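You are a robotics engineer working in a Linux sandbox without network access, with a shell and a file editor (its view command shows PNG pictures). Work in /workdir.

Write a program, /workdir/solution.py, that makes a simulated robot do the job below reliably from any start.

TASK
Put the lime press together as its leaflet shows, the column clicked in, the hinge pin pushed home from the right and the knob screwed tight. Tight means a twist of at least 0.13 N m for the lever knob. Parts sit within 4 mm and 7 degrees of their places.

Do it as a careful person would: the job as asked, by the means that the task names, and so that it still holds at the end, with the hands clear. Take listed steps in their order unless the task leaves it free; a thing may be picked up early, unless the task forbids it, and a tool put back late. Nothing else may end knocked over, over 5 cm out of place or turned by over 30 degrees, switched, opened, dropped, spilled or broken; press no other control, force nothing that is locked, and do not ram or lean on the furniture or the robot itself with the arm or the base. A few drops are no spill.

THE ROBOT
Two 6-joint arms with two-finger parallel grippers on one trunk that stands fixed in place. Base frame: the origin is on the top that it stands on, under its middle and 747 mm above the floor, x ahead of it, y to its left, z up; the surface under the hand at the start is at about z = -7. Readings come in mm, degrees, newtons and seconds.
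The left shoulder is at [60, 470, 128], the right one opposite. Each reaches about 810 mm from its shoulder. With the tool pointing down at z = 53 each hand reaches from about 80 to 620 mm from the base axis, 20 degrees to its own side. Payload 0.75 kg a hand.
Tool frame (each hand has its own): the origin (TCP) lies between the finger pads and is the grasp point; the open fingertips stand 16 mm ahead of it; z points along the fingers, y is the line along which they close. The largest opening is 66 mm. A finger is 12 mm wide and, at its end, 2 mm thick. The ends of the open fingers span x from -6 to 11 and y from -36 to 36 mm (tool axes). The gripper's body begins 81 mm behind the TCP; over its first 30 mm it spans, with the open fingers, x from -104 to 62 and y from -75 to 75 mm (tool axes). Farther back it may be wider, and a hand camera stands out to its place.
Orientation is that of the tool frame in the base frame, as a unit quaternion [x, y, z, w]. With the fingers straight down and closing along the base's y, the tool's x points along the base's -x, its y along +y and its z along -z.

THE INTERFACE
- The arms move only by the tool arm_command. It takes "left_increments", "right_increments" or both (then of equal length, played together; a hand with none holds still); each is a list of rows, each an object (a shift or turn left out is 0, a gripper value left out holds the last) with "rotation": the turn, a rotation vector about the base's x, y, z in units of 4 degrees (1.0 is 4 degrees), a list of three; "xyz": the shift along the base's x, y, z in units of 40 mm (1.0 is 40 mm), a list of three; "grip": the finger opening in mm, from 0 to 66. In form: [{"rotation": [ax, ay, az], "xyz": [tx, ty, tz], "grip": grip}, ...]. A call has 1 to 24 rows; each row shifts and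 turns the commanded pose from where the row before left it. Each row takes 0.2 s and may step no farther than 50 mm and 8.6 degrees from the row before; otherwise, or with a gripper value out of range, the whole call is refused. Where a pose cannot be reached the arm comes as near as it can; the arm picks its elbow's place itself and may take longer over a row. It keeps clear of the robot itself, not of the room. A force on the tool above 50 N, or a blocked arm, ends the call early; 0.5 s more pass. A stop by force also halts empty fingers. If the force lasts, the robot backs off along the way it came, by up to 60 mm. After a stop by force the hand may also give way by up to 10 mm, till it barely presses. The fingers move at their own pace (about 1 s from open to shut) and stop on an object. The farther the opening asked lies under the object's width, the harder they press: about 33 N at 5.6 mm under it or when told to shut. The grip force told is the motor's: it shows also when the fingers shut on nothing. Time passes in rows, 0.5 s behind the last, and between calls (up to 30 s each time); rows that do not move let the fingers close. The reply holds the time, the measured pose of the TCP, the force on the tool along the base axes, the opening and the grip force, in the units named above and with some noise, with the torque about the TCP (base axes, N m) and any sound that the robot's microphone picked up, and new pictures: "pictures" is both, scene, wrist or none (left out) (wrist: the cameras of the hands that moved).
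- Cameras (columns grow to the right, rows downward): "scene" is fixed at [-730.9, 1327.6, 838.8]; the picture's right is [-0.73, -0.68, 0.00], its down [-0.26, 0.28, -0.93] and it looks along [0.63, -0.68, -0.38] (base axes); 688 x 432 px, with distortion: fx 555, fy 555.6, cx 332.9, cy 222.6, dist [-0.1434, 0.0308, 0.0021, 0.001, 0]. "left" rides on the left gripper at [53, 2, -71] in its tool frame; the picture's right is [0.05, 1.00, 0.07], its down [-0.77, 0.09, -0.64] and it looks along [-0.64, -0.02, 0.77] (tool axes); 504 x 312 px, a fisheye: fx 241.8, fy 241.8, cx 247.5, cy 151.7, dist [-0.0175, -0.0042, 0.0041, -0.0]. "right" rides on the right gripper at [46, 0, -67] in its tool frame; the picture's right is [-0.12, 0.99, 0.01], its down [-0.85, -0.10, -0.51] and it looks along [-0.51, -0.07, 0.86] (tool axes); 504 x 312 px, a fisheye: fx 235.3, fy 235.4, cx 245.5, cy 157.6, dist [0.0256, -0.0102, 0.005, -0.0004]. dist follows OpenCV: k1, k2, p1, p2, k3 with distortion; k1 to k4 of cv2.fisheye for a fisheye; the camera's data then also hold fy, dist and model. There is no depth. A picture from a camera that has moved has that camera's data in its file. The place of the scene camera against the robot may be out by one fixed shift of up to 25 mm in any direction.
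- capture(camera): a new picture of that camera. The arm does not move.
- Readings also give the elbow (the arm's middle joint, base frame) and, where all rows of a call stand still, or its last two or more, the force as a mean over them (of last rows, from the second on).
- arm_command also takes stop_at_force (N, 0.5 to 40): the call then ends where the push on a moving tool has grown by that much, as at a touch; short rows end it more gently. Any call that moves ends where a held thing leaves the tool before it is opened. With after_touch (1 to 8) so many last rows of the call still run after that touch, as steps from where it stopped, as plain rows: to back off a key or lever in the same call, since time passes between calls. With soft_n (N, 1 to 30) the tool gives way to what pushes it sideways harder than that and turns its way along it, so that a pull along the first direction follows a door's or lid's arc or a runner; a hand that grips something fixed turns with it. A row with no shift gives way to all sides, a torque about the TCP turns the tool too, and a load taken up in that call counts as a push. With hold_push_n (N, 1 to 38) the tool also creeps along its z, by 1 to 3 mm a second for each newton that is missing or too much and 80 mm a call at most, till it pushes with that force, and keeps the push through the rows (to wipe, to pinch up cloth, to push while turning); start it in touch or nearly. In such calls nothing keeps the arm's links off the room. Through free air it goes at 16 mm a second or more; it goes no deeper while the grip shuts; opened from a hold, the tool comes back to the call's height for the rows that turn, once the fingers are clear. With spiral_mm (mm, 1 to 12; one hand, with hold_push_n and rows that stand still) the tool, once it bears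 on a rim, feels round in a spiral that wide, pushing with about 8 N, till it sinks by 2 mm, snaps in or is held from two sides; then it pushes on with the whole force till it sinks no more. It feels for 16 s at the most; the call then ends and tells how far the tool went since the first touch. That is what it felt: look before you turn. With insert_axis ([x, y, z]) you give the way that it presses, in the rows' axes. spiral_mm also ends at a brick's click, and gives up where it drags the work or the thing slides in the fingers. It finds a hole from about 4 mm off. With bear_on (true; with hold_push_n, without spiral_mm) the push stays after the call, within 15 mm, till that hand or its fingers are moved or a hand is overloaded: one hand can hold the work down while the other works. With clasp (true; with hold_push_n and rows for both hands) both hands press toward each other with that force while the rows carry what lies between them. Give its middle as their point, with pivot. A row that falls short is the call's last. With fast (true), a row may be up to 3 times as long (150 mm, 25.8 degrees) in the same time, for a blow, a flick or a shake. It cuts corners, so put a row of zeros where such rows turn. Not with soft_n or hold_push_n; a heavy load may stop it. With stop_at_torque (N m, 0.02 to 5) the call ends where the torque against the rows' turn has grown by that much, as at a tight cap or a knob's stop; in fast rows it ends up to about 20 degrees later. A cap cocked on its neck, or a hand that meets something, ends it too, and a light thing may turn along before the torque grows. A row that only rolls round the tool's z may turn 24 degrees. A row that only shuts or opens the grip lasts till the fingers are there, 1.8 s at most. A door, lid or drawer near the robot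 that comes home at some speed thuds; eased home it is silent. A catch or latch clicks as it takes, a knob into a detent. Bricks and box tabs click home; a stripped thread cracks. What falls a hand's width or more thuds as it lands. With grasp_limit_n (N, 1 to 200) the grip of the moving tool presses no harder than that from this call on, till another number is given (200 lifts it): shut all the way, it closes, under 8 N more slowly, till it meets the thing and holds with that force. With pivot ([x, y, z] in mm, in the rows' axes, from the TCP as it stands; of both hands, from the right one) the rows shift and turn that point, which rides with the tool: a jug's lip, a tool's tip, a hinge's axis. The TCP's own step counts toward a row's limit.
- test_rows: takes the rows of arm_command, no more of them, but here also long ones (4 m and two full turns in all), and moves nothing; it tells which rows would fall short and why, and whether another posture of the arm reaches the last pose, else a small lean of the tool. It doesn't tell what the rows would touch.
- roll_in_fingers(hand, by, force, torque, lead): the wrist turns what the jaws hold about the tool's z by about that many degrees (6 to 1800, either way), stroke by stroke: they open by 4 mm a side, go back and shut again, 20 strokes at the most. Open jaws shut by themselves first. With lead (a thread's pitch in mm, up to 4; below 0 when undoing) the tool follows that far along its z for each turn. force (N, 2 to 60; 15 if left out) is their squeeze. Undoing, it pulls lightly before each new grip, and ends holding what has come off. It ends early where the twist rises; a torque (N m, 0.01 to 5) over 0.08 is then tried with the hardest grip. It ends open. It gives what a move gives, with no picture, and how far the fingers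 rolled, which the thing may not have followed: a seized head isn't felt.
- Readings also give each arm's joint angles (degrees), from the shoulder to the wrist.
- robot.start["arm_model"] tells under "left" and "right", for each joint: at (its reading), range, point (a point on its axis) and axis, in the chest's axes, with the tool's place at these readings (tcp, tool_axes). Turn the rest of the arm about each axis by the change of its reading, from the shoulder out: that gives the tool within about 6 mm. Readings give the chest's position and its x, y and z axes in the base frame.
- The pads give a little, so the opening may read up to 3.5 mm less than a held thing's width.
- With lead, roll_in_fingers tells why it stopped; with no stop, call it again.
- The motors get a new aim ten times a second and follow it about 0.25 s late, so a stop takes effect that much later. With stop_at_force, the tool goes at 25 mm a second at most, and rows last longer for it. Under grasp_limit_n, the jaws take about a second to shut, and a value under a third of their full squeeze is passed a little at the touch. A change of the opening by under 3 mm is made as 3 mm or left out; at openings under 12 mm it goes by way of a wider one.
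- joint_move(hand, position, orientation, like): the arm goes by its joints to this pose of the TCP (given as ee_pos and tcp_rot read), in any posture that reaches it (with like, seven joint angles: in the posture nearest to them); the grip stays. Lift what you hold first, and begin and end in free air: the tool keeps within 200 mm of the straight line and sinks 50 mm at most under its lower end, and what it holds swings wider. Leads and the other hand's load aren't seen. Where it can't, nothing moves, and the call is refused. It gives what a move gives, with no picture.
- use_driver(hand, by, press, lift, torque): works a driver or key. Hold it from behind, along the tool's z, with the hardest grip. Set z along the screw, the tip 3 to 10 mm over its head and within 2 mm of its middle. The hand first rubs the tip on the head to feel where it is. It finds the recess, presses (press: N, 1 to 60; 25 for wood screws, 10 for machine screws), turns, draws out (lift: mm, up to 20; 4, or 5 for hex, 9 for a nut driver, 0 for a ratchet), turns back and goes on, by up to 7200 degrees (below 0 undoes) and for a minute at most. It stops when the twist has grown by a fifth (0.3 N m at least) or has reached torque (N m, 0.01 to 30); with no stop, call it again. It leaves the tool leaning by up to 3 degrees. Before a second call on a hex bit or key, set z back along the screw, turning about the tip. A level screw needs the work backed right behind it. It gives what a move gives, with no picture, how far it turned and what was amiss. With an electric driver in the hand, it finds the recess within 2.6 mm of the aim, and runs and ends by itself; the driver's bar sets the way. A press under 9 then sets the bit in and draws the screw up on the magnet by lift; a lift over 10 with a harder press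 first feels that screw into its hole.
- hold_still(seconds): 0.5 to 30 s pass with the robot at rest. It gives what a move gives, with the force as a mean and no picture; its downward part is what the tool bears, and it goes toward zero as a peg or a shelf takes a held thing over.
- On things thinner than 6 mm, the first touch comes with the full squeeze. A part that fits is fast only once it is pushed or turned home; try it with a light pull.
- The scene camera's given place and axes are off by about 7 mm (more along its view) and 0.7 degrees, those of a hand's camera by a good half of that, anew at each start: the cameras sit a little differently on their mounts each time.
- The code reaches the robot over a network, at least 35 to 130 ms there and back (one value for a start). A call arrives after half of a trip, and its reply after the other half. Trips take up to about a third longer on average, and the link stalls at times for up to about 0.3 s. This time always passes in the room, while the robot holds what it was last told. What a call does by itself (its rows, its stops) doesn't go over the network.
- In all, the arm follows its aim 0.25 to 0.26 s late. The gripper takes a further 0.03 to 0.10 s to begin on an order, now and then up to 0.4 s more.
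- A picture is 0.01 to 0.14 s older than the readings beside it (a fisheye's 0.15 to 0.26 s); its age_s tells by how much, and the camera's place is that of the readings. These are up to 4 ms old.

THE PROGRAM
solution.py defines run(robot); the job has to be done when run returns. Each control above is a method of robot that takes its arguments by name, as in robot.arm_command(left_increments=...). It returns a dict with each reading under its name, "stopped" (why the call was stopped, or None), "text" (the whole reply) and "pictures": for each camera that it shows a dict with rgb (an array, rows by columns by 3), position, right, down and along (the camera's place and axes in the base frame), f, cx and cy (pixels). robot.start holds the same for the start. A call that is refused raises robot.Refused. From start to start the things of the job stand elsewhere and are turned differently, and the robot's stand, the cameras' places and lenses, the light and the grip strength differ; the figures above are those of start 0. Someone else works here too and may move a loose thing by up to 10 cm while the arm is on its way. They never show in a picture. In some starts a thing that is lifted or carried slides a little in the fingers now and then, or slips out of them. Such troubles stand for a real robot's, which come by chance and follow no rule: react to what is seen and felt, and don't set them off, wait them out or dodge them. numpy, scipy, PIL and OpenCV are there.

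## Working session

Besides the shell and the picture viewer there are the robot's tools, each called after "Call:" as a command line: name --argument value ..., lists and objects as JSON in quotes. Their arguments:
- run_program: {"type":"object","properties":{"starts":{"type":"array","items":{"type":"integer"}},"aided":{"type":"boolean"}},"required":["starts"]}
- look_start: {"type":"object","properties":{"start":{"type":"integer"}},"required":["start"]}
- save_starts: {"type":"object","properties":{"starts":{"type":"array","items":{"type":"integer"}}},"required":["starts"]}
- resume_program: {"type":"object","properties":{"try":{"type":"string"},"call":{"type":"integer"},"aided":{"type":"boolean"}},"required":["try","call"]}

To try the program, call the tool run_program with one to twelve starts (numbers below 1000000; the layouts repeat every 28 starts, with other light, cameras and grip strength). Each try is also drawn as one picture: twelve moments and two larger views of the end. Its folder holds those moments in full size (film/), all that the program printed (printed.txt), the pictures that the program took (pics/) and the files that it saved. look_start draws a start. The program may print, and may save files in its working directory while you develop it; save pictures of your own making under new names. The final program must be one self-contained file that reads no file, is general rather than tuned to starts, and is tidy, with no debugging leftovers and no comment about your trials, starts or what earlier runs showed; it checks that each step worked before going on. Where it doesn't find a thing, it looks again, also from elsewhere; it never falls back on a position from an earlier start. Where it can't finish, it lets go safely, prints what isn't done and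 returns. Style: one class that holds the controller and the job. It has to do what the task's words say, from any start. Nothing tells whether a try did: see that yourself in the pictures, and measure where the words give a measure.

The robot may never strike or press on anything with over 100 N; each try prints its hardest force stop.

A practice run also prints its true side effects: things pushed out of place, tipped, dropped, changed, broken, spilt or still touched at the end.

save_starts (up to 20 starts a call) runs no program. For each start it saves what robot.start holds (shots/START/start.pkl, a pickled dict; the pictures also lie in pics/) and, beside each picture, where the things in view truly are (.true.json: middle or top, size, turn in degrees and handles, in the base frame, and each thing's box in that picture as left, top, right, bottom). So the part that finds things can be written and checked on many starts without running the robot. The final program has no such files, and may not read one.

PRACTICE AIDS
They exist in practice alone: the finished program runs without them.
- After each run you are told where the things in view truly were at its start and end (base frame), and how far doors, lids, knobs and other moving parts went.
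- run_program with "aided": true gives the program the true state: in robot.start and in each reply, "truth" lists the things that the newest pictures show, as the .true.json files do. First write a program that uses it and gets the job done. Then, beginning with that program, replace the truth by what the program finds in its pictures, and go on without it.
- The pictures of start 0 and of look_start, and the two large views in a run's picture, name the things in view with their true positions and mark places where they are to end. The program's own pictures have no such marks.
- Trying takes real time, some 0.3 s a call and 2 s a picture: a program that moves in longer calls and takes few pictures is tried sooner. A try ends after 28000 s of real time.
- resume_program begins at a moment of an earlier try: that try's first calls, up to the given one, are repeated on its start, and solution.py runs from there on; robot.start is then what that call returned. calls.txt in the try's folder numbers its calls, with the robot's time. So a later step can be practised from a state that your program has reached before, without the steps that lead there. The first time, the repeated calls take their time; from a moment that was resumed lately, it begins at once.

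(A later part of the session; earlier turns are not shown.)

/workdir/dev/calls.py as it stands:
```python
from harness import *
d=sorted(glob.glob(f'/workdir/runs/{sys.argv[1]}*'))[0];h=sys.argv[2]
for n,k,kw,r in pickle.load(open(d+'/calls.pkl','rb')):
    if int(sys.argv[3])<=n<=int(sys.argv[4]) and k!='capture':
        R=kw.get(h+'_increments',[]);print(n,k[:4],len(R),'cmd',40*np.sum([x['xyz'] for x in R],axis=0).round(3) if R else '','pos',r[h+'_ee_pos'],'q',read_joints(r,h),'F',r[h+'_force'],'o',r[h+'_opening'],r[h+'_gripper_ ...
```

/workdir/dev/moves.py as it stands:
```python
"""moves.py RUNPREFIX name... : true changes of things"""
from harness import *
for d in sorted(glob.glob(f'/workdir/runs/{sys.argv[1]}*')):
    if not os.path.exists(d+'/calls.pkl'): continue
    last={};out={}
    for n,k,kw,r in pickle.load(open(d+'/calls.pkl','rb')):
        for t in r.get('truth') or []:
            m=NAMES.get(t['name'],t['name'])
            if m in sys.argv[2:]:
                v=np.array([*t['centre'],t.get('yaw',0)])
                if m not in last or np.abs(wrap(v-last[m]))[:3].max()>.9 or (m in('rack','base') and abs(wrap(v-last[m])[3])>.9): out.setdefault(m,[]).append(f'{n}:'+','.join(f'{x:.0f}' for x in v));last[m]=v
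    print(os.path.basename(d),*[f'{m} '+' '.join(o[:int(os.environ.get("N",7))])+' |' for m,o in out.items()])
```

```bash
cd /workdir/dev; H=90 ./lg 075_start174 985 1200 | cut -c1-260; python moves.py 075_start174 knob
```

```text
986 adv -.8 n2 [.5 -.2 .8] r0.1 F [2 3 3]
993 m1 knob s0.80/88 [-.2 .1 0 0 -.6 0]
993 m knob s0.80/89 [-.1 0 .2 0 -.3 0] lever s0.39/334 [-6.1 -1.9 1.7 0 -.1 .8]
993 m knob s0.79/88 [.1 0 -.1 0 .2 0] lever s0.31/300 [-9.4 -2.2 0 .1 0 -.3]
1002 adv -.2 n9 [1.2 -.5 .2] r0.3 F [5 6 5]
1010 adv 1.0 n8 [-.9 -1.1 -1.1] r0.6 F [3 2 10]
1012 grip 31.0 11.4
1019 m7NO knob s0.36/73 [-1 1.2 -1.2 0 0 0]
1019 !! Trying again, as the knob isn't where it was.
1030 m2 press s0.56/932 [1 .1 .4 -.1 .2 -.4]
1037 m4 lever s0.64/281 [-56.1 -.3 .2 -1.7 -.4 -1.2]
1037 m5NO knob s0.32/88 [5.8 3.1 -7.2 .3 -2.6 -.1]
1066 m3NO knob s0.28/56 [-2.3 -2.1 -6.1 4.9 -.7 -.6]
1072 m3NO knob s0.32/56 [-.5 -3.3 -11 -1.1 -.5 .5]
1132 m3NO knob s0.24/61 [.8 .5 -.5 .3 .2 -.4]
1192 m3NO knob s0.34/26 [9.2 7.9 -3.8 2.8 -.3 2.5]
1197 m2NO knob s0.00/0 [0 0 0 0 0 0]
1197 !! Trying again, as the knob is nowhere to be seen.
075_start174 knob 5:239,48,7,-89 975:238,48,40,-89 978:325,-125,259,-152 983:326,-125,259,-152 988:326,-125,246,-152 1019:319,-96,229,43 1063:326,-107,228,35 |
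```

```bash
cd /workdir; cat src/p_handling.py
```

```text
    # ------------------------------------------------------------ measuring from close by

    def hands(self):
        return [body_of(hand_shape(round(self.opening(hand))), self.tool(hand)) for hand in HANDS]

    def measure(self, views, spreads, blurs):
        """Fits the named things to the views, as the first view's hand sees them, and returns the fitted copies.

        The name "press" stands for all that has been put together so far, but for what has play in the hinge.
        """
        bodies, named = [], list(spreads)
        for name, spread in spreads.items():
            known = self.things["base" if name == "press" else name]
            shape, pose, about = known.shape, known.pose, None
            if name == "press":
                rigid = [part for part in self.done if part not in HINGED]
                shape, named = press_shape(tuple(rigid), self.scale), named + rigid
            elif known.hand:
                about, pinch = self.tool(known.hand) @ shift(*PAD), known.pinch.tool @ shift(*PAD)
                pose = about @ from_six(to_six(inverse(about) @ pose @ pinch) * (1, 0, 1, 0, 1, 0)) @ inverse(pinch)
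            elif name in self.done:
                about = pose @ shift(*shape.middle)
            bodies.append(body_of(shape, pose, np.array(spread), about, known.hand))
        others = [body for name, body in self.things.items() if name not in named]
        self.fitted = fit(views, bodies, others + self.hands(), blurs, views[0].hand)
        return bodies

    def adopt(self, name, pose):
        if name == "press":
            move = pose @ inverse(self.things["base"].pose)
            for part in self.done:
                self.things[part].pose = move @ self.things[part].pose if part in HINGED else pose @ self.in_press(part)
        else:
            body = self.things[name]
            body.pose = pose
            if body.hand:
                body.grip = inverse(self.tool(body.hand)) @ pose

    def refit(self, views, spreads, blurs=(6, 3, 1.5)):
        found = self.measure(views, spreads, blurs)
        for name, body in zip(spreads, found):
            self.adopt(name, body.pose)
        return found[0]

    def watch_post(self, hand, point, sight, reserved=(), distances=(40, 70, 110, 160)):
        """A posture in which the hand sees the point along about this heading, clear of the reserved clouds."""
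        other, options = OTHER[hand], []
        cloud = np.concatenate([self.obstacles(hand), *(points.T for points in reserved)], axis=1)
        screens = [body for body in (self.hands()[HANDS.index(other)], self.load(other)) if body]
        screens = np.concatenate([apply(body.pose, body.shape.faces) for body in screens])
        for way, tilt, distance in itertools.product(range(0, 360, 15), (0, 15, 30, 45), distances):
            focus = TIP + distance * turn("y", -20)[:3, 2]
            q = joints_for(hand, shift(*point) @ turn("z", way) @ turn("y", -tilt) @ DOWN @ shift(*-focus), 8)
            cost = strain(q) + 8 * np.sin(np.radians(way - sight)) ** 2 + distance / 40 + abs(tilt - 35) / 15
            options.append((cost, way, q))
        for cost, way, q in sorted(options, key=lambda option: option[0]):
            if cost < np.inf and arm_room(hand, q, OPEN, cloud, self.table) > 28:
                if not hidden(screens, (forward(hand, q) @ self.mount[hand])[:3, 3], point[None] - 20 * UP)[0]:
                    return Record(hand=hand, posture=q, sight=way)
        return Record(hand=hand, posture=PARKED[hand], sight=sight)

    def view_from(self, post):
        self.travel(post.hand, post.posture)
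        if self.opening(post.hand) < OPEN - 5:
            self.set_grip(post.hand, OPEN)
        return self.look(post.hand)

    def confirm(self, views, name, spread, guesses=(), least=CLEAR):
        """Fits a thing to the views, if need be from other guesses too.  Returns whether it is plainly there."""
        before = self.things["base" if name == "press" else name].pose
        best = self.measure(views, {name: spread}, (6, 3, 1.5))[0]
        if norm(step_between(before, best.pose)[:3]) > 3:
            best = max(self.measure(views, {name: spread}, (3, 1.5))[0], best, key=lambda body: body.support)
        bar = best.support + 0.06
        for guess in (before, *guesses):
            if best.support < PLAINLY:
                self.adopt(name, guess)
                other = self.refit(views, {name: spread}, (12, 6, 3, 1.5))
                if other.support > bar:
                    best, bar = other, other.support
        if name == "knob" and not (best.hand or self.in_line(name)):
            best.pose = turned_by_hole(views, best)
        self.adopt(name, best.pose if best.support > least else before)
        return best.support > least

    def find_in_hand(self, name, views=None):
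        """Measures how the held part lies in the fingers, in which it may have slid or swung."""
        body = self.things[name]
        views, pad = views or [self.look(body.hand)], self.tool(body.hand) @ shift(*PAD)
        slips = [shift(z=0), shift(z=7), *(turn("y", angle) for angle in (12, -12, 25, -25, 38, -38))]
        as_taken = inverse(body.pinch.tool @ shift(*PAD))
        return self.confirm(views, name, IN_HAND, [pad @ slip @ as_taken for slip in slips])

    def has_given_way(self, name):
        """Whether the held part has swung or slid in the fingers since it was last measured."""
        before = self.things[name].pose
        self.find_in_hand(name)
        if norm(self.nose(name) - self.nose(name, before)) > 3:
            return True
        self.adopt(name, before)
        return False

    def find_guide(self, name, views):
        """Measures what a part is fitted to: the press, or the lever, which may swing aside on it."""
        if GUIDES[name][0] != "lever":
            return self.confirm(views, "press", ON_TABLE)
        return self.confirm(views, "lever", ON_COLUMN, [self.seat("lever") @ turn("z", swing) for swing in (0, 4, -4)])

    def find_on_guide(self, name, views, least=CLEAR):
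        """Looks for a part all along its way into its seat."""
        before, outs = self.things[name].pose, np.arange(0, self.depth(name), 6 + self.depth(name) / 25)
        guesses = [shift(*-out * self.way_in(name)) @ self.seat(name) for out in outs]
        if self.confirm(views, name, LOOSE, guesses, least) and self.in_line(name):
            return True
        self.adopt(name, before)
        return False

    def find_again(self, name):
        """Looks for a part round its last place and then all over the table, and makes sure of it from close by."""
        body = self.things[name]
        last, place = body.pose, flat(apply(body.pose, body.shape.core))

        def promise(other):
            spot = flat(other.pose[:3, 3])
            refuted = sum(abs(spot - earlier) < 20 for earlier in self.refuted)
            return other.merit + 0.05 * (other.pose[2, 2] > 0.98) - abs(spot - place) / 4000 - 0.06 * refuted

        for swing in (0, 4, -6):
            area = WORK_AREA if swing else place + 250 * np.array([-1 - 1j, 1 + 1j])
            views = self.survey(swing) if swing else self.views_round(at_height(place, self.table))
            found = [other for tipped in (False, True) for other in self.sightings(name, views, area, tipped)]
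            for other in sorted((other for other in found if other.support > FAINT), key=promise)[:-4:-1]:
                body.pose, spread = other.pose, AT_REST if other.pose[2, 2] > 0.98 else LOOSE
                if self.confirm(self.close_views(name), name, spread, least=BEYOND_DOUBT):
                    self.refuted = []
                    return
                self.refuted.append(flat(other.pose[:3, 3]))
            body.pose = last
        raise RuntimeError(f"the {name} is nowhere to be seen")

    def views_round(self, point):
        views = []
        for hand in HANDS:
            self.park(OTHER[hand])
            posts = [self.watch_post(hand, point, sight, distances=(170, 230)) for sight in (30, 90, 150)]
            views += [self.view_from(post) for post in {tuple(post.posture): post for post in posts}.values()]
        return views

    def close_views(self, name):
        middle = apply(self.things[name].pose, self.shape(name).middle)
        hand = min(HANDS, key=lambda arm: norm(middle - SHOULDER[arm]))
        self.park(OTHER[hand])
        post = self.watch_post(hand, middle, heading(middle - SHOULDER[hand]), distances=(70, 110, 160))
        return [self.view_from(post), self.view_from(self.watch_post(hand, middle, post.sight + 90))]

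    def press_views(self, hands):
        middle = apply(self.things["base"].pose, press_shape(tuple(self.done), self.scale).middle)
        return [self.view_from(self.watch_post(hand, middle, sight, distances=(120, 170, 230)))
                for hand, sight in zip(hands, (135, 45))]

    # ------------------------------------------------------------ taking and leaving

    def grasp(self, name, way, spread=AT_REST):
        """Looks at a part from just above it, goes down and shuts the fingers on it."""
        hand, body = way.hand, self.things[name]
        body.pose = way.start
        self.failed_grips.append(body.pose @ way.grip.tool)
        self.travel(hand, joints_for(hand, body.pose @ way.grip.tool @ shift(z=-BACK_OFF)), OPEN)
        if not self.confirm([self.look(hand)], name, spread) or norm(step_between(way.start, body.pose)[3:]) > 30:
            raise RuntimeError(f"the {name} isn't where it was")
        # Fingertips that reach too deep catch the pin's cradle, which is hardly wider than the pin's head.
        tool, widest = body.pose @ way.grip.tool, way.grip.width + 2.5 * (name != "pin")
        for rise, approach in ((0, tool[:3, 2]), (2, UP), (4, UP)):
            self.set_grip(hand, way.grip.opening)
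            if self.advance(hand, shift(z=rise) @ tool, approach, step=12, patience=20) > 4:
                break
            self.note_lead(hand)
            self.set_grip(hand, 0, grasp_limit_n=200)
            if self.opening(hand) < widest or name != "pin":
                break
        if not way.grip.width - 4 < self.opening(hand) < widest:
            self.let_go(hand)
            raise RuntimeError(f"the fingers have missed the {name}")
        body.hand, body.pinch, self.failed_grips = hand, way.grip, []
        self.adopt(name, body.pose)

    def take(self, name, way):
        on_press, nose = self.in_line(name), self.nose(name)
        self.park(OTHER[way.hand])
        self.grasp(name, way)
        start = self.tool(way.hand)
        if on_press:
            self.adopt("press", shift(*self.nose(name) - nose) @ self.things["base"].pose)
            if not self.threaded(name):
                self.withdraw(name, self.depth(name) + 22, 6)
        else:
            self.glide(way.hand, shift(z=LIFT + 15 * (name == "column")) @ start)
        if not self.find_in_hand(name):
            if not on_press:
                self.advance(way.hand, start, -UP, step=10, patience=16)
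                self.let_go(way.hand)
            raise RuntimeError(f"the {name} hasn't come along")

    def pass_on(self, name, plan):
        """Holds a part out for the other hand, which takes it over."""
        body = self.things[name]
        giver = body.hand
        self.travel(giver, joints_for(giver, plan.pose @ inverse(body.grip)))
        self.find_in_hand(name)
        body.hand, plan.start = None, body.pose @ plan.spin
        try:
            self.grasp(name, plan, LOOSE)
        finally:
            body.hand = body.hand or giver
        self.let_go(giver)
        self.park(giver)
        self.find_in_hand(name)

    def open_fingers(self, hand):
        self.relax(hand)
        if self.load(hand):
            self.load(hand).hand = None
        self.set_grip(hand, self.opening(hand) + 8)

    def let_go(self, hand):
        self.open_fingers(hand)
        self.glide(hand, self.tool(hand) @ shift(z=-BACK_OFF))
        self.set_grip(hand, OPEN)

    def put_down(self, name, goal):
        """Stands the held part on the table."""
        body = self.things[name]
        hand, tool = body.hand, goal @ inverse(body.grip)
        self.travel(hand, joints_for(hand, shift(z=LIFT) @ tool))
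        self.find_in_hand(name)
        tool = goal @ inverse(body.grip)
        self.advance(hand, shift(z=4) @ tool, -UP, body.pose[:3, 3], 18, 22)
        self.advance(hand, shift(z=-7) @ tool, -UP, body.pose[:3, 3], 2, 4)
        self.let_go(hand)
        if not self.confirm([self.look(hand)], name, AT_REST, [goal]):
            raise RuntimeError(f"the {name} hasn't stayed where it was put")

    def slide_base(self, path):
        """Slides the base, which is too heavy to lift, along the path, with a new grip wherever that is needed."""
        cloud, body = self.obstacles(without=["base"]), self.things["base"]

        def distance(pose):
            return norm(step_between(body.pose, pose) * (1, 1, 0, 0, 0, 2))

        def stretch(way):
            postures = (joints_for(way.hand, pose @ way.grip.tool @ shift(z=back), 5)
                        for pose in path for back in (0, -BACK_OFF))
            return len(list(itertools.takewhile(
                lambda q: strain(q) < 4 and arm_room(way.hand, q, OPEN, cloud, self.table) > 16, postures))) // 2

        for _ in range(6):
            options = [(stretch(way), way) for way in self.ways("base", body.pose, cloud)[:24]]
            count, way = max(options, key=lambda option: option[0], default=(0, None))
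            if count < 2 or distance(path[-1]) < 11:
                return
            self.park(OTHER[way.hand])
            self.grasp("base", way)
            stations = np.array([step_between(body.pose, pose) for pose in path[:count]]) * (1, 1, 0, 0, 0, 1)
            stations[:, 5], start = np.unwrap(stations[:, 5], period=360), body.pose
            stations = np.repeat(stations, [2] * (count - 1) + [4], axis=0)
            ahead = [stepped(start, step) for step in ndimage.uniform_filter1d(stations, 4, axis=0, mode="nearest")]
            while ahead:
                self.drag(way.hand, ahead[0] @ inverse(body.grip))
                del ahead[:1 + np.argmin([distance(pose) for pose in ahead])]
            self.let_go(way.hand)
            body.pose = self.on_table(body.pose)
            self.confirm([self.look(way.hand)], "press", ON_TABLE)
            path = [body.pose, *path[min(count, len(path) - 1):]]

    def drag(self, hand, goal):
        """Pulls up to the goal in short steps, so that what sticks doesn't jump far, and then bears some of it."""
        way, last = step_between(self.tool(hand), goal) * (1, 1, 0, 0, 0, 1.7), np.inf
        for _ in range(14):
            here = self.tool(hand)
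            miss = step_between(here, goal) * (1, 1, 0.5, 0.3, 0.3, 1)
            size = max(norm(miss[:3]), 1.3 * norm(miss[3:]))
            if size < 5 or miss @ unit(way) < 2:
                return
< truncated lines 284-342 >
...f.off_seat(name)[0]) * self.way_in(name)
        sight = earlier.sight + 90 if earlier else heading(self.things["base"].pose[:2, 0])
        return self.watch_post(OTHER[self.things[name].hand], mouth, sight, self.sweep(name)[:None if earlier else 1])

    def line_up(self, name):
        """Holds a part just before its guide."""
        hand, depth = self.things[name].hand, self.depth(name)
        self.travel(hand, joints_for(hand, self.tool_for(name, depth + 22)))
        self.find_in_hand(name)
        if not self.find_guide(name, [self.look(hand), self.view_from(self.side_post(name))]):
            raise RuntimeError(f"the {GUIDES[name][0]} isn't where it was")
        self.glide(hand, self.tool_for(name, depth + 16))
        self.feed(name, depth + 10, 4, 10)
        self.compare(name)
        self.note_lead(hand)

    def compare(self, name):
        """Measures a held part against its guide from three sides."""
        post = self.side_post(name)
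        views = [self.look(self.things[name].hand), self.view_from(post), self.view_from(self.side_post(name, post))]
        if not self.find_in_hand(name, views):
            raise RuntimeError(f"the {name} doesn't show in the fingers")
        guide = GUIDES[name][0]
        self.refit(views, {name: IN_HAND, guide if guide in HINGED else "press": ON_TABLE}, (6, 3, 2))
        self.refit(views, {name: IN_HAND, guide: IN_PLAY}, (2, 1, 0.7))

    def enter(self, name):
        """Feeds the held part past the ledges of its guide.  Where it catches, it feels round or tries anew."""
        hand, way, along = self.things[name].hand, self.way_in(name), self.things["base"].pose[:3, 0]
        guide, axes = self.things[GUIDES[name][0]], np.array([along, np.cross(way, along)])
        ledge, *close = LEDGES[name]
        past = self.depth(name) - self.scale * ledge - 2
        for attempt, peck in enumerate(PECKS):
            self.feed(name, past - 2.5, 1.5, 3.5, peck @ axes)
            if self.off_seat(name)[0] > past and attempt % 2 and name != "knob":
                self.feel_round(hand, way)
                self.compare(name)
                self.feed(name, past - 2.5, 1.5, 3.5, steer=0.2)
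            if self.off_seat(name)[0] <= past and (name in ROUND or not self.has_given_way(name)):
                felt = axes @ step_between(self.tool_for(name, 0), self.tool(hand))[:3] * close
                guide.pose = shift(*felt @ axes) @ guide.pose
                return
            self.ease_back(name)
        raise RuntimeError(f"the {name} catches on the {GUIDES[name][0]}")

    def withdraw(self, name, out, step):
        """Draws the held part straight back till it is that far out of its seat."""
        hand, back = self.things[name].hand, -self.way_in(name)
        self.relax(hand)
        goal = shift(*(out - self.off_seat(name)[0]) * back) @ self.tool(hand)
        self.advance(hand, goal, back, step=step, patience=14, steer=0.5)

    def ease_back(self, name):
        """Frees a part that has caught, measures it anew, and takes a run-up."""
        self.withdraw(name, self.off_seat(name)[0] + 6, 2.5)
        self.compare(name)
        if self.feed(name, self.off_seat(name)[0] - 2, 1.5, 10, steer=0.5) < 1:
            self.note_lead(self.things[name].hand)

    def lower(self, name):
        """Takes the held part down its guide till it bears on its seat.  Where it jams, it is eased back first.

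        The spring slides the last bit by itself: pressed on the holder, it would rock the cone off its ledge.
        """
        steer = 0.2 if self.depth(name) > 27 else 1.0
        for step in (6, 3, 3, 2):
            self.feed(name, 14, step, 9, steer=steer)
            self.feed(name, SHORT[name] if name == "spring" else -4, 2, 4, steer=steer)
            if self.off_seat(name)[0] < 2.5 + SHORT.get(name, 0):
                return
            self.ease_back(name)
        if not self.threaded(name):
            raise RuntimeError(f"the {name} jams on the {GUIDES[name][0]}")

    def inspect(self, name, hand):
        """Makes sure that a part that the hand has left sits in its seat."""
        left, middle = self.things[name].pose, apply(self.seat(name), self.shape(name).core)
        post = self.watch_post(OTHER[hand], middle, heading(self.things["base"].pose[:2, 1]), distances=(70, 110, 160))
        views = [self.look(hand), self.view_from(post)]
        self.find_guide(name, views)
        self.adopt(name, self.seat(name))
        if not self.confirm(views, name, IN_SEAT, [left, shift(z=7) @ self.seat(name)]):
            raise RuntimeError(f"the {name} doesn't show in its place")
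        out, aside, angle = self.off_seat(name)
        if abs(out) > 4.5 if name == "knob" else abs(out) > 3.5 or aside > 3.5 or angle > 5:
            raise RuntimeError(f"the {name} is off its seat")

    # ------------------------------------------------------------ the column, the pin and the knob

    def click_column(self):
        """Presses the column straight down, harder and harder, till it snaps in."""
        hand = self.things["column"].hand
        start = self.tool(hand)
        for _ in range(20):
            here = self.tool(hand)
            if self.clicked or self.reply[hand + "_force"][2] > 44:
                break
            upright = stepped(here, step_between(here, start) * (0.5, 0.5, 0, 0.6, 0.6, 0.6))
            if self.nudge(hand, upright, press=self.pressing(hand, -2.5 * UP, self.nose("column"))):
                break
        self.wait(1)
        if not self.clicked:
            raise RuntimeError("the column doesn't click in")

    def start_pin(self):
        """Brings the pin's tip into the lever's hole, under the eyes of both cameras."""
        hand, depth, post = self.things["pin"].hand, self.depth("pin"), self.side_post("pin")
        for _ in range(5):
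            for out, step in ((depth + 3, 2), (depth - 4, 1.5)):
                self.feed("pin", out, step, 6)
                views = [self.look(hand), self.view_from(post)]
                self.refit(views, {"press": ON_TABLE, "lever": ON_COLUMN, "pin": IN_HAND}, (4, 2, 1))
            out, aside, _ = self.off_seat("pin")
            if out < depth - 1.8 and aside < 2.5:
                return
            self.withdraw("pin", depth + 7, 2.5)
        raise RuntimeError("the pin doesn't find its hole")

    def back_press(self, hand):
        """Sets the shut fingers against the head's collar across from the pin, where they leave the lever free."""
        way, options = self.way_in("pin"), []
        cloud = np.concatenate([self.obstacles(hand, ["head", "column", "pin"]), self.sweep("pin")[1].T], axis=1)
        spot = self.things["head"].pose @ shift(*self.scale * np.array([0, -14.75, 22]))
        for side, tilt, roll in itertools.product(range(15, 166, 25), (45, 60, 72, 82), range(0, 360, 45)):
            slant = turn("z", side) @ turn("y", -tilt) @ DOWN @ turn("z", roll)
            tool = spot @ slant @ shift(*-TIP)
            q = joints_for(hand, tool, 8)
            if slant[1, 2] > 0.45 and strain(q) < 12:
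                squeeze = max(12 - arm_room(hand, q, 0, cloud, self.table), 0) / 2
                options.append((strain(q) + squeeze ** 2 - 3 * slant[1, 2] - slant[2, 0], tool))
        if not options:
            raise RuntimeError("no hand can back the press")
        tool = min(options, key=lambda option: option[0])[1]
        self.set_grip(hand, 0)
        self.travel(hand, joints_for(hand, shift(*18 * way) @ tool))
        self.advance(hand, shift(*2 * way) @ tool, -way, step=4, patience=10)
        self.note_lead(hand)

    def drive_pin(self):
        """Twists the tight pin half way through the hinge under a push, which the other hand answers.

        The lever follows the pin, so the pin is also what holds the lever's hole in line with the column's.
        """
        hand, way, nose = self.things["pin"].hand, self.way_in("pin"), shift(*self.nose("pin"))
        other, needed, depths = OTHER[hand], self.off_seat("pin")[0] - 0.5 * self.depth("pin"), [0.0, 0.0]
        in_line = shift(*step_between(self.seat("pin"), self.things["base"].pose @ self.in_press("pin"))[:3])
        starts = {arm: self.tool(arm) for arm in HANDS}

        def went(arm):
            return (apply(self.tool(arm), PAD) - apply(starts[arm], PAD)) @ way

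        def lag(arm):
            return norm(forward(arm, self.aim[arm])[:3, 3] - self.reply[arm + "_ee_pos"])

        for count, angle in enumerate((0, 5, 10, 5, 0, -5, -10, -5) * 20):
            twisted = in_line @ nose @ from_six(np.r_[0, 0, 0, angle * way]) @ inverse(nose) @ starts[hand]
            ahead = went(hand) + depths[-1] - depths[-2] - in_line[:3, 3] @ way
            stopped = self.nudge(hand, shift(*ahead * way) @ twisted)
            for arm, force in ((other, -0.7), (hand, 0.8)) if count < 10 and max(map(lag, HANDS)) < 45 else ():
                harder = self.pressing(arm, force * way, apply(self.tool(arm), PAD))
                stopped = stopped or self.command(arm, [self.aim[arm] + harder])
            depths.append(went(hand) - went(other))
            stalled = count > 40 and depths[-1] - depths[-33] < 0.7
            if stopped or stalled or abs(went(other)) > 12 or depths[-1] > needed:
                break
        for share in (1 / 5, 1 / 4, 1 / 3, 1 / 2, 1):
            for arm in HANDS:
                at_ease = read_joints(self.reply, arm) + self.lead[arm]
                self.command(arm, [self.aim[arm] + share * (at_ease - self.aim[arm])])
        self.glide(other, shift(*25 * way) @ self.tool(other))

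    def pinch_pin(self):
        """Squeezes the pin home between two fingertips, which at last stay above the hole that it comes out of."""
        lever, head, rise = self.things["lever"], self.scale * PIN_HEAD, self.scale * 5.8
        home = head + 2 * self.scale * CHEEK_Y
        grips = [shift(z=self.scale * HINGE_Z) @ turn("y", tilt) @ turn("z", side) @ DOWN @ shift(*-TIP)
                 for tilt in range(-45, 46, 15) for side in (0, 180)]
        for _ in range(6):
            tools = [lever.pose @ shift(y=(head + self.off_seat("pin")[0]) / 2) @ grip @ shift(z=-rise)
                     for grip in grips]
            cloud = self.obstacles(without=["pin"])
            (_, index), hand = min(((easiest(hand, tools, UP, OPEN, cloud, self.table), hand) for hand in HANDS),
                                   key=lambda option: option[0][0])
            if index is None:
                break
            self.park(OTHER[hand])
            self.travel(hand, joints_for(hand, tools[index] @ shift(z=-25)), OPEN)
            views = [self.look(hand)]
            self.refit(views, {"lever": ON_TABLE})
            if not self.find_on_guide("pin", views) or home + self.off_seat("pin")[0] > OPEN - 4:
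                raise RuntimeError("the pin hasn't gone in")
            out = self.off_seat("pin")[0]
            last = out < 0.55 * self.depth("pin")
            tool = lever.pose @ shift(y=(head + out) / 2 - 1) @ grips[index] @ shift(z=-rise if last else 2)
            self.advance(hand, tool, tool[:3, 2], step=5)
            self.set_grip(hand, 0, grasp_limit_n=200)
            self.wait(3)
            excess = self.opening(hand) - home
            self.let_go(hand)
            if excess > -1.5:
                self.adopt("pin", self.seat("pin") @ shift(-excess))
            if abs(excess) < 1.5:
                return
            rise += 1.5 * np.sign(excess) * last
        raise RuntimeError("the pin isn't home")

    def roll(self, hand, angle, pace):
        """Rolls the wrist to this angle, and returns the twist that the fingers then give."""
        aim = self.aim[hand]
        self.command(hand, list(np.linspace(aim, np.r_[aim[:5], angle], int(2 + abs(angle - aim[5]) / pace))[1:]))
        return -self.tool(hand)[:3, 2] @ self.reply[hand + "_torque"]

    def stroke(self, hand, angles, squeeze, enough):
        """Takes the knob anew and turns it through the wrist's angles till the twist is enough.  Returns the twists."""
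        knob, twists = self.things["knob"], []
        self.set_grip(hand, knob.pinch.width + 16)
        self.roll(hand, angles[0], 23)
        for _ in range(2):
            guesses = [shift(*at_height(9 * 1j ** k, 0)) @ knob.pose for k in range(4)]
            if not self.confirm([self.look(hand)], "knob", ON_STUD, guesses):
                raise RuntimeError("the knob isn't where it was")
            here = self.tool(hand)
            goal = knob.pose @ turn("z", heading(-here[:3, 0] @ knob.pose[:3, :3])) @ knob.pinch.tool
            if norm(step_between(here, goal)[:3]) < 2:
                break
            self.nudge(hand, goal)
        self.set_grip(hand, 0, grasp_limit_n=squeeze)
        knob.hand, place = hand, knob.pose
        self.adopt("knob", place)
        self.nudge(hand, shift(z=-1) @ self.tool(hand))
        for angle in angles[1:]:
            twists.append(self.roll(hand, angle, 11))
            if twists[-1] > enough:
                break
        self.roll(hand, self.aim[hand][5] - max(twists[-1], 0) / JOINT_STIFFNESS[5], 11)
        knob.hand, knob.pose = None, place
        return twists

    def start_knob(self, hand):
        """Sets the knob on its stud, and gives it the first turn, which makes it stay there."""
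        self.feed("knob", 0, 1.5, 3.5)
        self.knob_on_stud = True
        self.park(OTHER[hand])
        self.set_grip(hand, 0, grasp_limit_n=10)
        self.roll(hand, 165, 11)

    def screw_knob(self, hand):
        """Runs the knob down with a grip so light that it slips before the press turns, and tightens it."""
        self.open_fingers(hand)
        self.adopt("knob", shift(z=self.off_seat("knob")[0]) @ self.seat("knob"))
        snug, squeeze = False, 20
        for count in range(18):
            if snug or self.stroke(hand, [-165, *np.linspace(-155, 165, 10)], 10, 0.1)[-1] > 0.1 or count > 8:
                twists = self.stroke(hand, np.arange(0, 25, 2), squeeze, 3 * TIGHT)
                if max(twists) > 3 * TIGHT or sorted(twists)[-3] > 1.8 * TIGHT:
                    return
                snug = np.mean(twists[-5:]) > 0.1
                squeeze += 5 if snug else 0
        raise RuntimeError("the knob doesn't get tight")

    def straighten_lever(self, hand):
        """Takes the lever, which the twist has swung aside, back to the middle of its play by the knob."""
        self.set_grip(hand, 0, grasp_limit_n=8)
        for _ in range(3):
            views = self.press_views([OTHER[hand]] * 2)
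            if self.confirm(views, "press", ON_TABLE) and self.find_guide("knob", views):
                across = self.things["base"].pose[:3, 1]
                back = -self.scale * STUD_X * (self.things["lever"].pose[:3, 0] @ across) * across
                if norm(back) < 2.5:
                    return
                self.advance(hand, shift(*back) @ self.tool(hand), unit(back), step=2, patience=12)
                self.note_lead(hand)
```

```bash
cd /workdir/dev; python moves.py 075_start174 lever base head column| cut -c1-900; python calls.py 075_start174 right 1000 1020 | cut -c1-200;  python calls.py 075_start174 left 1000 1020 | cut -c1-200; H=40 ./lg 075_start174 900 993 | cut -c1-200
```

```text
075_start174 base 5:344,-84,35,-85 89:356,-62,35,-55 172:330,-31,35,-4 948:330,-30,35,-4 | head 5:335,-363,8,-87 663:334,-366,44,-87 666:336,-26,250,-4 675:333,-22,236,-4 680:333,-22,237,-4 699:330,-23,210,-4 724:331,-23,163,-3 | lever 5:393,144,26,68 191:392,145,26,69 742:390,149,58,69 745:330,-53,242,-2 754:327,-56,236,-3 770:330,-53,221,-3 790:328,-53,203,-4 | column 5:489,165,85,70 191:488,166,139,70 194:335,11,190,-1 204:331,8,175,-4 225:333,19,153,-3 250:333,19,131,-3 |
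1000 arm_ 1 cmd [-1.84  0.76 -1.6 ] pos [322.4, -97.8, 247.7] q [54.46 17.74 62.38  0.81 96.56  2.03] F [-3.3, -5.4, -2.9] o 30.5 32.8 
1001 arm_ 1 cmd [-2.08 -2.48  5.48] pos [321.9, -97.8, 247.3] q [54.53 17.73 62.47  0.78 96.56  2.61] F [4.2, 5.2, 3.7] o 30.5 33.2 
1002 arm_ 1 cmd [ 0.28 -0.52 -0.44] pos [320.9, -96.9, 244.7] q [54.54 17.71 63.    1.13 96.09  2.21] F [4.9, 6.4, 4.6] o 30.5 33.6 
1003 arm_ 1 cmd [ 1.72 -1.28 -1.56] pos [322.5, -97.4, 243.6] q [54.35 17.44 63.63  1.09 95.29  1.93] F [6.4, 9.0, 2.8] o 30.5 32.8 
1004 arm_ 1 cmd [-1.04  0.12 -1.56] pos [322.3, -98.1, 241.5] q [54.34 17.2  64.39  1.03 94.77  1.94] F [5.6, 8.2, 2.8] o 30.5 33.3 
1005 arm_ 1 cmd [ 0.6   1.8  -8.16] pos [322.1, -99.3, 239.9] q [54.35 17.17 64.73  0.88 94.78  1.91] F [2.9, 4.4, 2.4] o 30.5 32.8 
1006 arm_ 1 cmd [ 0.    2.36 -5.08] pos [322.1, -98.8, 239.0] q [54.34 17.17 64.92  1.   94.52  2.  ] F [-0.8, -2.4, 1.6] o 30.5 33.0 
1007 arm_ 1 cmd [-0.08  0.96 -1.48] pos [322.1, -98.7, 238.9] q [54.35 17.18 64.92  1.   94.51  2.  ] F [-2.7, -4.8, 0.8] o 30.5 32.7 
1008 arm_ 1 cmd [-0.08  0.88 -1.4 ] pos [322.3, -98.0, 238.6] q [54.37 17.3  64.8   1.01 94.49  2.11] F [-3.6, -6.5, 2.9] o 30.5 32.6 
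1009 arm_ 1 cmd [-0.28 -0.04 -0.04] pos [322.3, -97.4, 238.6] q [54.41 17.32 64.78  1.   94.38  2.12] F [0.9, -0.2, 5.2] o 30.5 32.7 
1010 arm_ 1 cmd [-0.24 -0.24 -0.44] pos [323.2, -96.1, 238.5] q [54.41 17.33 64.81  1.01 93.91  2.12] F [2.8, 1.6, 9.5] o 30.5 33.1 
1011 arm_ 0 cmd  pos [323.2, -95.8, 238.4] q [54.44 17.32 64.83  1.01 93.8   2.13] F [2.4, 2.3, 7.9] o 30.5 32.5 
1012 arm_ 3 cmd [0. 0. 0.] pos [322.8, -96.1, 238.4] q [54.46 17.33 64.81  1.   93.97  2.02] F [-0.8, -2.5, 2.6] o 31.0 11.4 
1013 arm_ 15 cmd [0. 0. 0.] pos [320.9, -94.7, 237.2] q [ 54.46  18.    64.02   1.69  94.94 164.29] F [-0.3, 0.5, 4.9] o 31.0 11.0 
1014 arm_ 1 cmd [-0.24 -0.36  9.64] pos [318.2, -95.3, 241.4] q [ 54.39  17.99  63.23   2.39  96.13 164.31] F [-4.4, -5.5, -4.2] o 30.8 10.7 
1015 arm_ 3 cmd [0. 0. 0.] pos [318.1, -95.4, 241.7] q [ 54.33  17.98  63.19   2.52  96.22 164.3 ] F [-3.7, -4.5, -2.1] o 38.8 0.2 
1016 arm_ 3 cmd [0. 0. 0.] pos [318.5, -95.7, 241.7] q [ 54.22  17.98  63.2    2.63  96.21 164.26] F [-3.3, -4.5, -4.0] o 46.8 0.0 
1017 arm_ 15 cmd [0. 0. 0.] pos [319.2, -95.1, 241.2] q [  54.2    18.11   63.1     2.62   96.11 -164.89] F [-3.9, -4.8, -3.5] o 46.8 0.0 
1018 hold 0 cmd  pos [319.5, -95.6, 241.6] q [  54.09   18.09   63.07    2.71   96.21 -165.27] F [-3.6, -4.5, -3.8] o 46.8 0.0 
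1020 arm_ 0 cmd  pos [319.5, -95.6, 241.6] q [  54.09   18.09   63.07    2.71   96.21 -165.27] F [-2.9, -4.0, -2.7] o 46.8 0.1 
1000 arm_ 0 cmd  pos [228.1, -70.8, 284.8] q [-83.48  23.19  57.29  33.81  71.78 -58.81] F [-0.2, 0.9, 1.8] o 66.0 0.0 
1001 arm_ 0 cmd  pos [228.1, -70.8, 284.8] q [-83.48  23.19  57.29  33.81  71.78 -58.81] F [-0.3, 0.9, 1.2] o 66.0 0.0 
1002 arm_ 0 cmd  pos [228.1, -70.8, 284.8] q [-83.48  23.19  57.29  33.81  71.78 -58.81] F [0.6, 0.7, 0.9] o 66.0 0.1 
1003 arm_ 0 cmd  pos [228.1, -70.8, 284.8] q [-83.48  23.19  57.29  33.81  71.78 -58.81] F [-0.1, 0.9, 1.5] o 66.0 0.1 
1004 arm_ 0 cmd  pos [228.1, -70.8, 284.8] q [-83.48  23.19  57.29  33.81  71.78 -58.81] F [-0.2, 0.7, 1.1] o 66.0 0.0 
1005 arm_ 0 cmd  pos [228.1, -70.8, 284.8] q [-83.48  23.19  57.29  33.81  71.78 -58.81] F [-0.2, 1.3, 1.2] o 66.0 0.1 
1006 arm_ 0 cmd  pos [228.1, -70.8, 284.8] q [-83.48  23.19  57.29  33.81  71.78 -58.81] F [-0.2, 0.2, 1.8] o 66.0 0.0 
1007 arm_ 0 cmd  pos [228.1, -70.8, 284.8] q [-83.48  23.19  57.29  33.81  71.78 -58.81] F [-1.5, 0.7, 1.1] o 66.0 0.2 
1008 arm_ 0 cmd  pos [228.1, -70.8, 284.8] q [-83.48  23.19  57.29  33.81  71.78 -58.81] F [0.2, 0.5, 2.3] o 66.0 0.1 
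1009 arm_ 0 cmd  pos [228.1, -70.8, 284.8] q [-83.48  23.19  57.29  33.81  71.78 -58.81] F [-0.1, 0.5, 1.0] o 66.0 0.0 
1010 arm_ 0 cmd  pos [228.1, -70.8, 284.8] q [-83.48  23.19  57.29  33.81  71.78 -58.81] F [-0.6, 0.8, 2.6] o 66.0 0.1 
1011 arm_ 20 cmd [ 58.6  474.04  71.28] pos [288.7, 402.0, 358.6] q [-14.1  -34.82  99.48  -2.93  88.62  -1.93] F [2.5, -1.2, 2.8] o 66.0 0.0 
1012 arm_ 0 cmd  pos [288.6, 402.0, 358.5] q [-14.1  -34.83  99.5   -2.93  88.63  -1.93] F [2.2, -1.3, 3.5] o 66.0 0.0 
1013 arm_ 0 cmd  pos [288.6, 402.0, 358.5] q [-14.1  -34.83  99.5   -2.93  88.63  -1.93] F [3.2, -1.3, 3.2] o 66.0 0.1 
1014 arm_ 0 cmd  pos [288.6, 402.0, 358.5] q [-14.1  -34.83  99.5   -2.93  88.63  -1.93] F [2.4, -1.9, 3.3] o 66.0 0.0 
1015 arm_ 0 cmd  pos [288.6, 402.0, 358.5] q [-14.1  -34.83  99.5   -2.93  88.63  -1.93] F [2.6, -1.2, 3.4] o 66.0 0.2 
1016 arm_ 0 cmd  pos [288.6, 402.0, 358.5] q [-14.1  -34.83  99.5   -2.93  88.63  -1.93] F [3.4, -1.5, 2.8] o 66.0 0.1 
1017 arm_ 0 cmd  pos [288.6, 402.0, 358.5] q [-14.1  -34.83  99.5   -2.93  88.63  -1.93] F [3.7, -1.9, 3.2] o 66.0 0.1 
1018 hold 0 cmd  pos [288.6, 402.0, 358.5] q [-14.1  -34.83  99.5   -2.93  88.63  -1.93] F [1.7, -0.9, 3.2] o 66.0 0.0 
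1020 arm_ 3 cmd [ 1.08  0.4  64.12] pos [288.1, 402.6, 419.7] q [-13.89 -29.21  82.75  -3.09  99.39  -1.83] F [-2.8, -0.3, -5.7] o 66.0 0.0 
908 drove 0/-4,4 -0/8,5 -1/13,6 -0/1,9 1/0,7 2/2,9 3/2,9 3/17,11 4/17,11 9/2,11 10/19,13 12/13,10 b-0
918 m lever s0.62/158 [1.8 -2.7 -.2 0 0 -1.2]
918 m1 pin s0.76/60 [2.3 -.8 0 -1.1 .7 -.2]
924 adv -1.1 n6 [.4 -.7 .9] r0.3 F [-2 -2 0]
925 grip 44.9 33.3
933 m lever s0.58/134 [.6 2.1 .9 0 -.1 .7]
933 m1 pin s0.73/40 [1.2 -.6 -1.3 -.7 -.2 2.2]
939 adv .5 n6 [-.5 0 -.5] r0.1 F [-2 -3 0]
940 grip 22.6 32.8
948 m lever s0.56/128 [-1.5 -.6 .9 0 -.1 -.5]
948 m1 pin s0.73/40 [-.2 0 .2 -.2 2.3 -.3]
955 adv -2.0 n7 [-.5 .1 2.4] r0.1 F [-4 -6 -2]
956 grip 36.2 32.9
961 ## fitted pin 961
961 # grasp knob right c0.2 [0 0 26 0 180 0]
964 m1 knob s0.80/47 [-.7 -.6 .3 .1 .1 .2]
971 adv -.5 n6 [-.7 .8 .5] r0.1 F [0 3 2]
972 grip 30.5 33.0
975 m1 knob s0.81/50 [1.4 0 -1.8 -.1 .7 0]
978 m1 knob s0.76/51 [-.5 -.1 .4 0 1.4 0]
983 m6 lever s0.52/189 [.9 2.5 -1.8 -.1 -.3 .6]
986 adv -.8 n2 [.5 -.2 .8] r0.1 F [2 3 3]
993 m1 knob s0.80/88 [-.2 .1 0 0 -.6 0]
993 m knob s0.80/89 [-.1 0 .2 0 -.3 0] lever s0.39/334 [-6.1 -1.9 1.7 0 -.1 .8]
993 m knob s0.79/88 [.1 0 -.1 0 .2 0] lever s0.31/300 [-9.4 -2.2 0 .1 0 -.3]
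```

```bash
cd /workdir; sed -n 280,345p src/p_handling.py; cat src/m_control.py | sed -n 1,90p
```

```text
            miss = step_between(here, goal) * (1, 1, 0.5, 0.3, 0.3, 1)
            size = max(norm(miss[:3]), 1.3 * norm(miss[3:]))
            if size < 5 or miss @ unit(way) < 2:
                return
            ease, last = (size > last - 1) * np.clip(self.reply[hand + "_force"][2] + 7, 0, 4), size
            if self.nudge(hand, stepped(here, miss * min(0.9, 6 / size)),
                          press=self.pressing(hand, ease * UP, apply(here, PAD))):
                break
        raise RuntimeError("the base doesn't slide")

    # ------------------------------------------------------------ fitting parts together

    def way_in(self, name):
        return self.seat(name)[:3, 0] if name == "pin" else -self.seat(name)[:3, 2]

    def depth(self, name):
        return self.scale * GUIDES[name][1]

    def nose(self, name, pose=None):
        point = self.scale * np.array(NOSES.get(name, (0, 0, 0)))
        return apply(self.things[name].pose if pose is None else pose, point)

    def tool_for(self, name, out):
        """The tool's pose that holds a part this far out of its seat."""
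        body = self.things[name]
        return shift(*-out * self.way_in(name)) @ self.seat(name) @ body.spin @ inverse(body.grip)

    def feed(self, name, out, step, patience, aside=(0, 0, 0), **options):
        """Feeds the held part toward its seat till it is that far out of it.  Returns how far short it ended."""
        return self.advance(self.things[name].hand, shift(*aside) @ self.tool_for(name, out), self.way_in(name),
                            self.nose(name), step, patience, **options)

    def off_seat(self, name):
        """How far a part is out of its seat along the way in, how far beside that line, and by what angle."""
        pose, seat, way = self.things[name].pose, self.seat(name), self.way_in(name)
        miss = self.nose(name, seat) - self.nose(name)
        angle = min(norm(to_six(inverse(seat @ spin) @ pose)[3:]) for spin in symmetries(name, self.scale, 3))
        return miss @ way, norm(np.cross(miss, way)), angle

    def in_line(self, name, leeway=0):
        """Whether a part is on its way into its seat."""
        out, aside, _ = self.off_seat(name)
        beside = max(aside - 15, -12 - out, out - self.depth(name) - 30)
        return GUIDES[name][0] in self.done and beside < leeway

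    def threaded(self, name):
        """Whether a part is so far in or on its guide that it stays there."""
        if name == "knob":
            return self.knob_on_stud
        out, aside, angle = self.off_seat(name)
        return -6 < out < (0.92 if name == "pin" else 0.7) * self.depth(name) and aside < 5 and angle < 12

    def sweep(self, name):
        """Points on the arm and its load on their way to the seat."""
        body = self.things[name]
        tools = [self.tool_for(name, out) for out in (self.depth(name), SHORT.get(name, 0))]
        postures = [joints_for(body.hand, tool) for tool in (*tools, tools[1] @ shift(z=-BACK_OFF))]
        return ([arm_cloud(body.hand, q) for q in postures if q is not None]
                + [apply(tool @ body.grip, body.shape.cloud) for tool in tools])

    def side_post(self, name, earlier=None):
        """A post for the other hand to watch a held part meet its guide, or a second one out of the part's way."""
        mouth = self.nose(name, self.seat(name)) - min(self.depth(name), self.off_seat(name)[0]) * self.way_in(name)
        sight = earlier.sight + 90 if earlier else heading(self.things["base"].pose[:2, 0])
        return self.watch_post(OTHER[self.things[name].hand], mouth, sight, self.sweep(name)[:None if earlier else 1])



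# ---------------------------------------------------------------- the controller and the job

OPEN = 66.0
# The share of a shape's edges that has to be borne out: for a closer look, from afar, from close by, after a mishap,
# and to end a search.
FAINT, SURE, CLEAR, BEYOND_DOUBT, PLAINLY = 0.3, 0.35, 0.4, 0.5, 0.6
LIFT = 40.0
TIGHT = 0.13
ATTEMPTS = 6
# The cost of putting a part down once more; it is high for those that tip easily.
DETOUR = {**dict.fromkeys(SEATS, 4.0), "column": 30.0, "funnel": 12.0, "lever": 10.0, "pin": 6.0}
# By how much a fit may shift and turn a thing.
IN_HAND, AT_REST, IN_SEAT = (1.5, 0.25, 1.5, 0.2, 3, 0.2), (3, 3, 1, 1, 1, 3), (1, 1, 1.5, 1, 1, 1)
ON_TABLE, IN_PLAY, LOOSE = (3, 3, 1, 0.1, 0.1, 1.5), (1.5, 1.5, 1, 0.4, 0.4, 0.5), (3, 3, 3, 3, 3, 3)
ON_COLUMN, ON_STUD = (3, 3, 1, 0.2, 1, 3), (3, 3, 1.5, 0.1, 0.1, 0.1)
PECKS = ((0, 0), (0, 0), (0.8, 0), (-0.8, 0), (0, 0), (0, 1), (0, -1), (1.4, 0), (-1.4, 0))
JOINT_PLAY = np.array([0.12, 0.75, 0.3, 0.15, 0.25, 0.15])
# In N m for a degree.
JOINT_STIFFNESS = np.array([0.8, 5, 4.2, 0.9, 0.75, 0.18])
JOINT_SAG = np.array([0, 0.5, 0, 0, 0.4, 0])
PARKED = {"left": np.array([-15.0, -35, 100, 0, 90, 0]), "right": np.array([10.0, -35, 100, 0, 90, 0])}
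SURVEY = {
    "left": [(-10, 15, 55, 0, 115, 65), (-70, 15, 75, 45, 75, 105), (-70, -5, 95, 40, 65, 110),
             (-80, -15, 95, 25, 110, 25), (-70, 0, 85, -15, 90, -95), (-25, 5, 75, -30, 100, -75),
             (-15, -25, 110, -50, 85, -115)],
    "right": [(60, 5, 70, 5, 115, 25), (35, 15, 75, 50, 55, 100), (5, -25, 110, 35, 105, 75),
              (70, -45, 115, 15, 100, 90), (45, -35, 115, -10, 115, 20), (0, -20, 95, -10, 110, -105),
              (40, -15, 105, -20, 60, -120), (70, 5, 70, -25, 85, -120)]}


class PressBuilder:
    """Drives the robot through the job.  A step that can't go on raises RuntimeError."""

    def __init__(self, robot):
        self.robot, self.reply, self.stopped, self.clicked = robot, robot.start, None, False
        self.aim = {hand: read_joints(self.reply, hand) for hand in HANDS}
        self.slack = {hand: np.zeros(6) for hand in HANDS}
        self.lead = {hand: np.zeros(6) for hand in HANDS}
        self.mount = {hand: inverse(read_tool(self.reply, hand)) @ camera_pose(self.reply["pictures"][hand])
                      for hand in HANDS}
        self.errors = np.zeros(24)
        self.table, self.scale = 190.0, 1.0
        self.things, self.clutter, self.done = {}, np.zeros((0, 3)), ["base"]
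        self.failed_grips, self.refuted, self.knob_on_stud = [], [], False

    # ------------------------------------------------------------ readings

    def joints(self, hand):
        return read_joints(self.reply, hand) + self.errors[ERROR_SLOT[hand]][:6]

    def tool(self, hand):
        return forward(hand, self.joints(hand))

    def opening(self, hand):
        return self.reply[hand + "_opening"]

    def load(self, hand):
        return next((body for body in self.things.values() if body.hand == hand), None)

    def obstacles(self, hand=None, without=()):
        """Points on everything in the way; with a hand, its load is left out and the other arm is included."""
        clouds = [apply(body.pose, body.shape.cloud) for name, body in self.things.items()
                  if name not in without and (hand is None or body.hand != hand)]
        if hand:
            clouds.append(arm_cloud(OTHER[hand], self.joints(OTHER[hand])))
        return np.ascontiguousarray(np.concatenate([fixture_cloud(), self.clutter, *clouds]).T)

    # ------------------------------------------------------------ moving

    def take_reply(self, reply):
        self.reply, sound = reply, str(reply.get("heard"))
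        self.stopped = reply["stopped"] or next((why for key, why in reply.items() if "out of reach" in key), None)
        self.clicked = "snap" in sound or "click" in sound or (self.clicked and "pop" not in sound)
        for name, body in self.things.items():
            if body.hand:
                body.pose = self.tool(body.hand) @ body.grip
                if "left the tool" in str(reply["stopped"]) or self.opening(body.hand) < 0.85 * body.pinch.width - 4:
                    self.aim[body.hand], body.hand = read_joints(reply, body.hand), None
                    raise RuntimeError(f"the {name} has slipped out of the fingers")

    def command(self, hand, aims, grip=None, **options):
        """Aims the arm at these postures, one in each row.  Returns why it stopped early, or None."""
        for first in range(0, len(aims), 24):
            rows = self.rows(hand, aims[first:first + 24])
            if grip is not None and not first:
                rows[0]["grip"] = float(np.clip(grip, 0, OPEN))
            self.take_reply(self.robot.arm_command(**{hand + "_increments": rows}, **options))
            if self.stopped:
```

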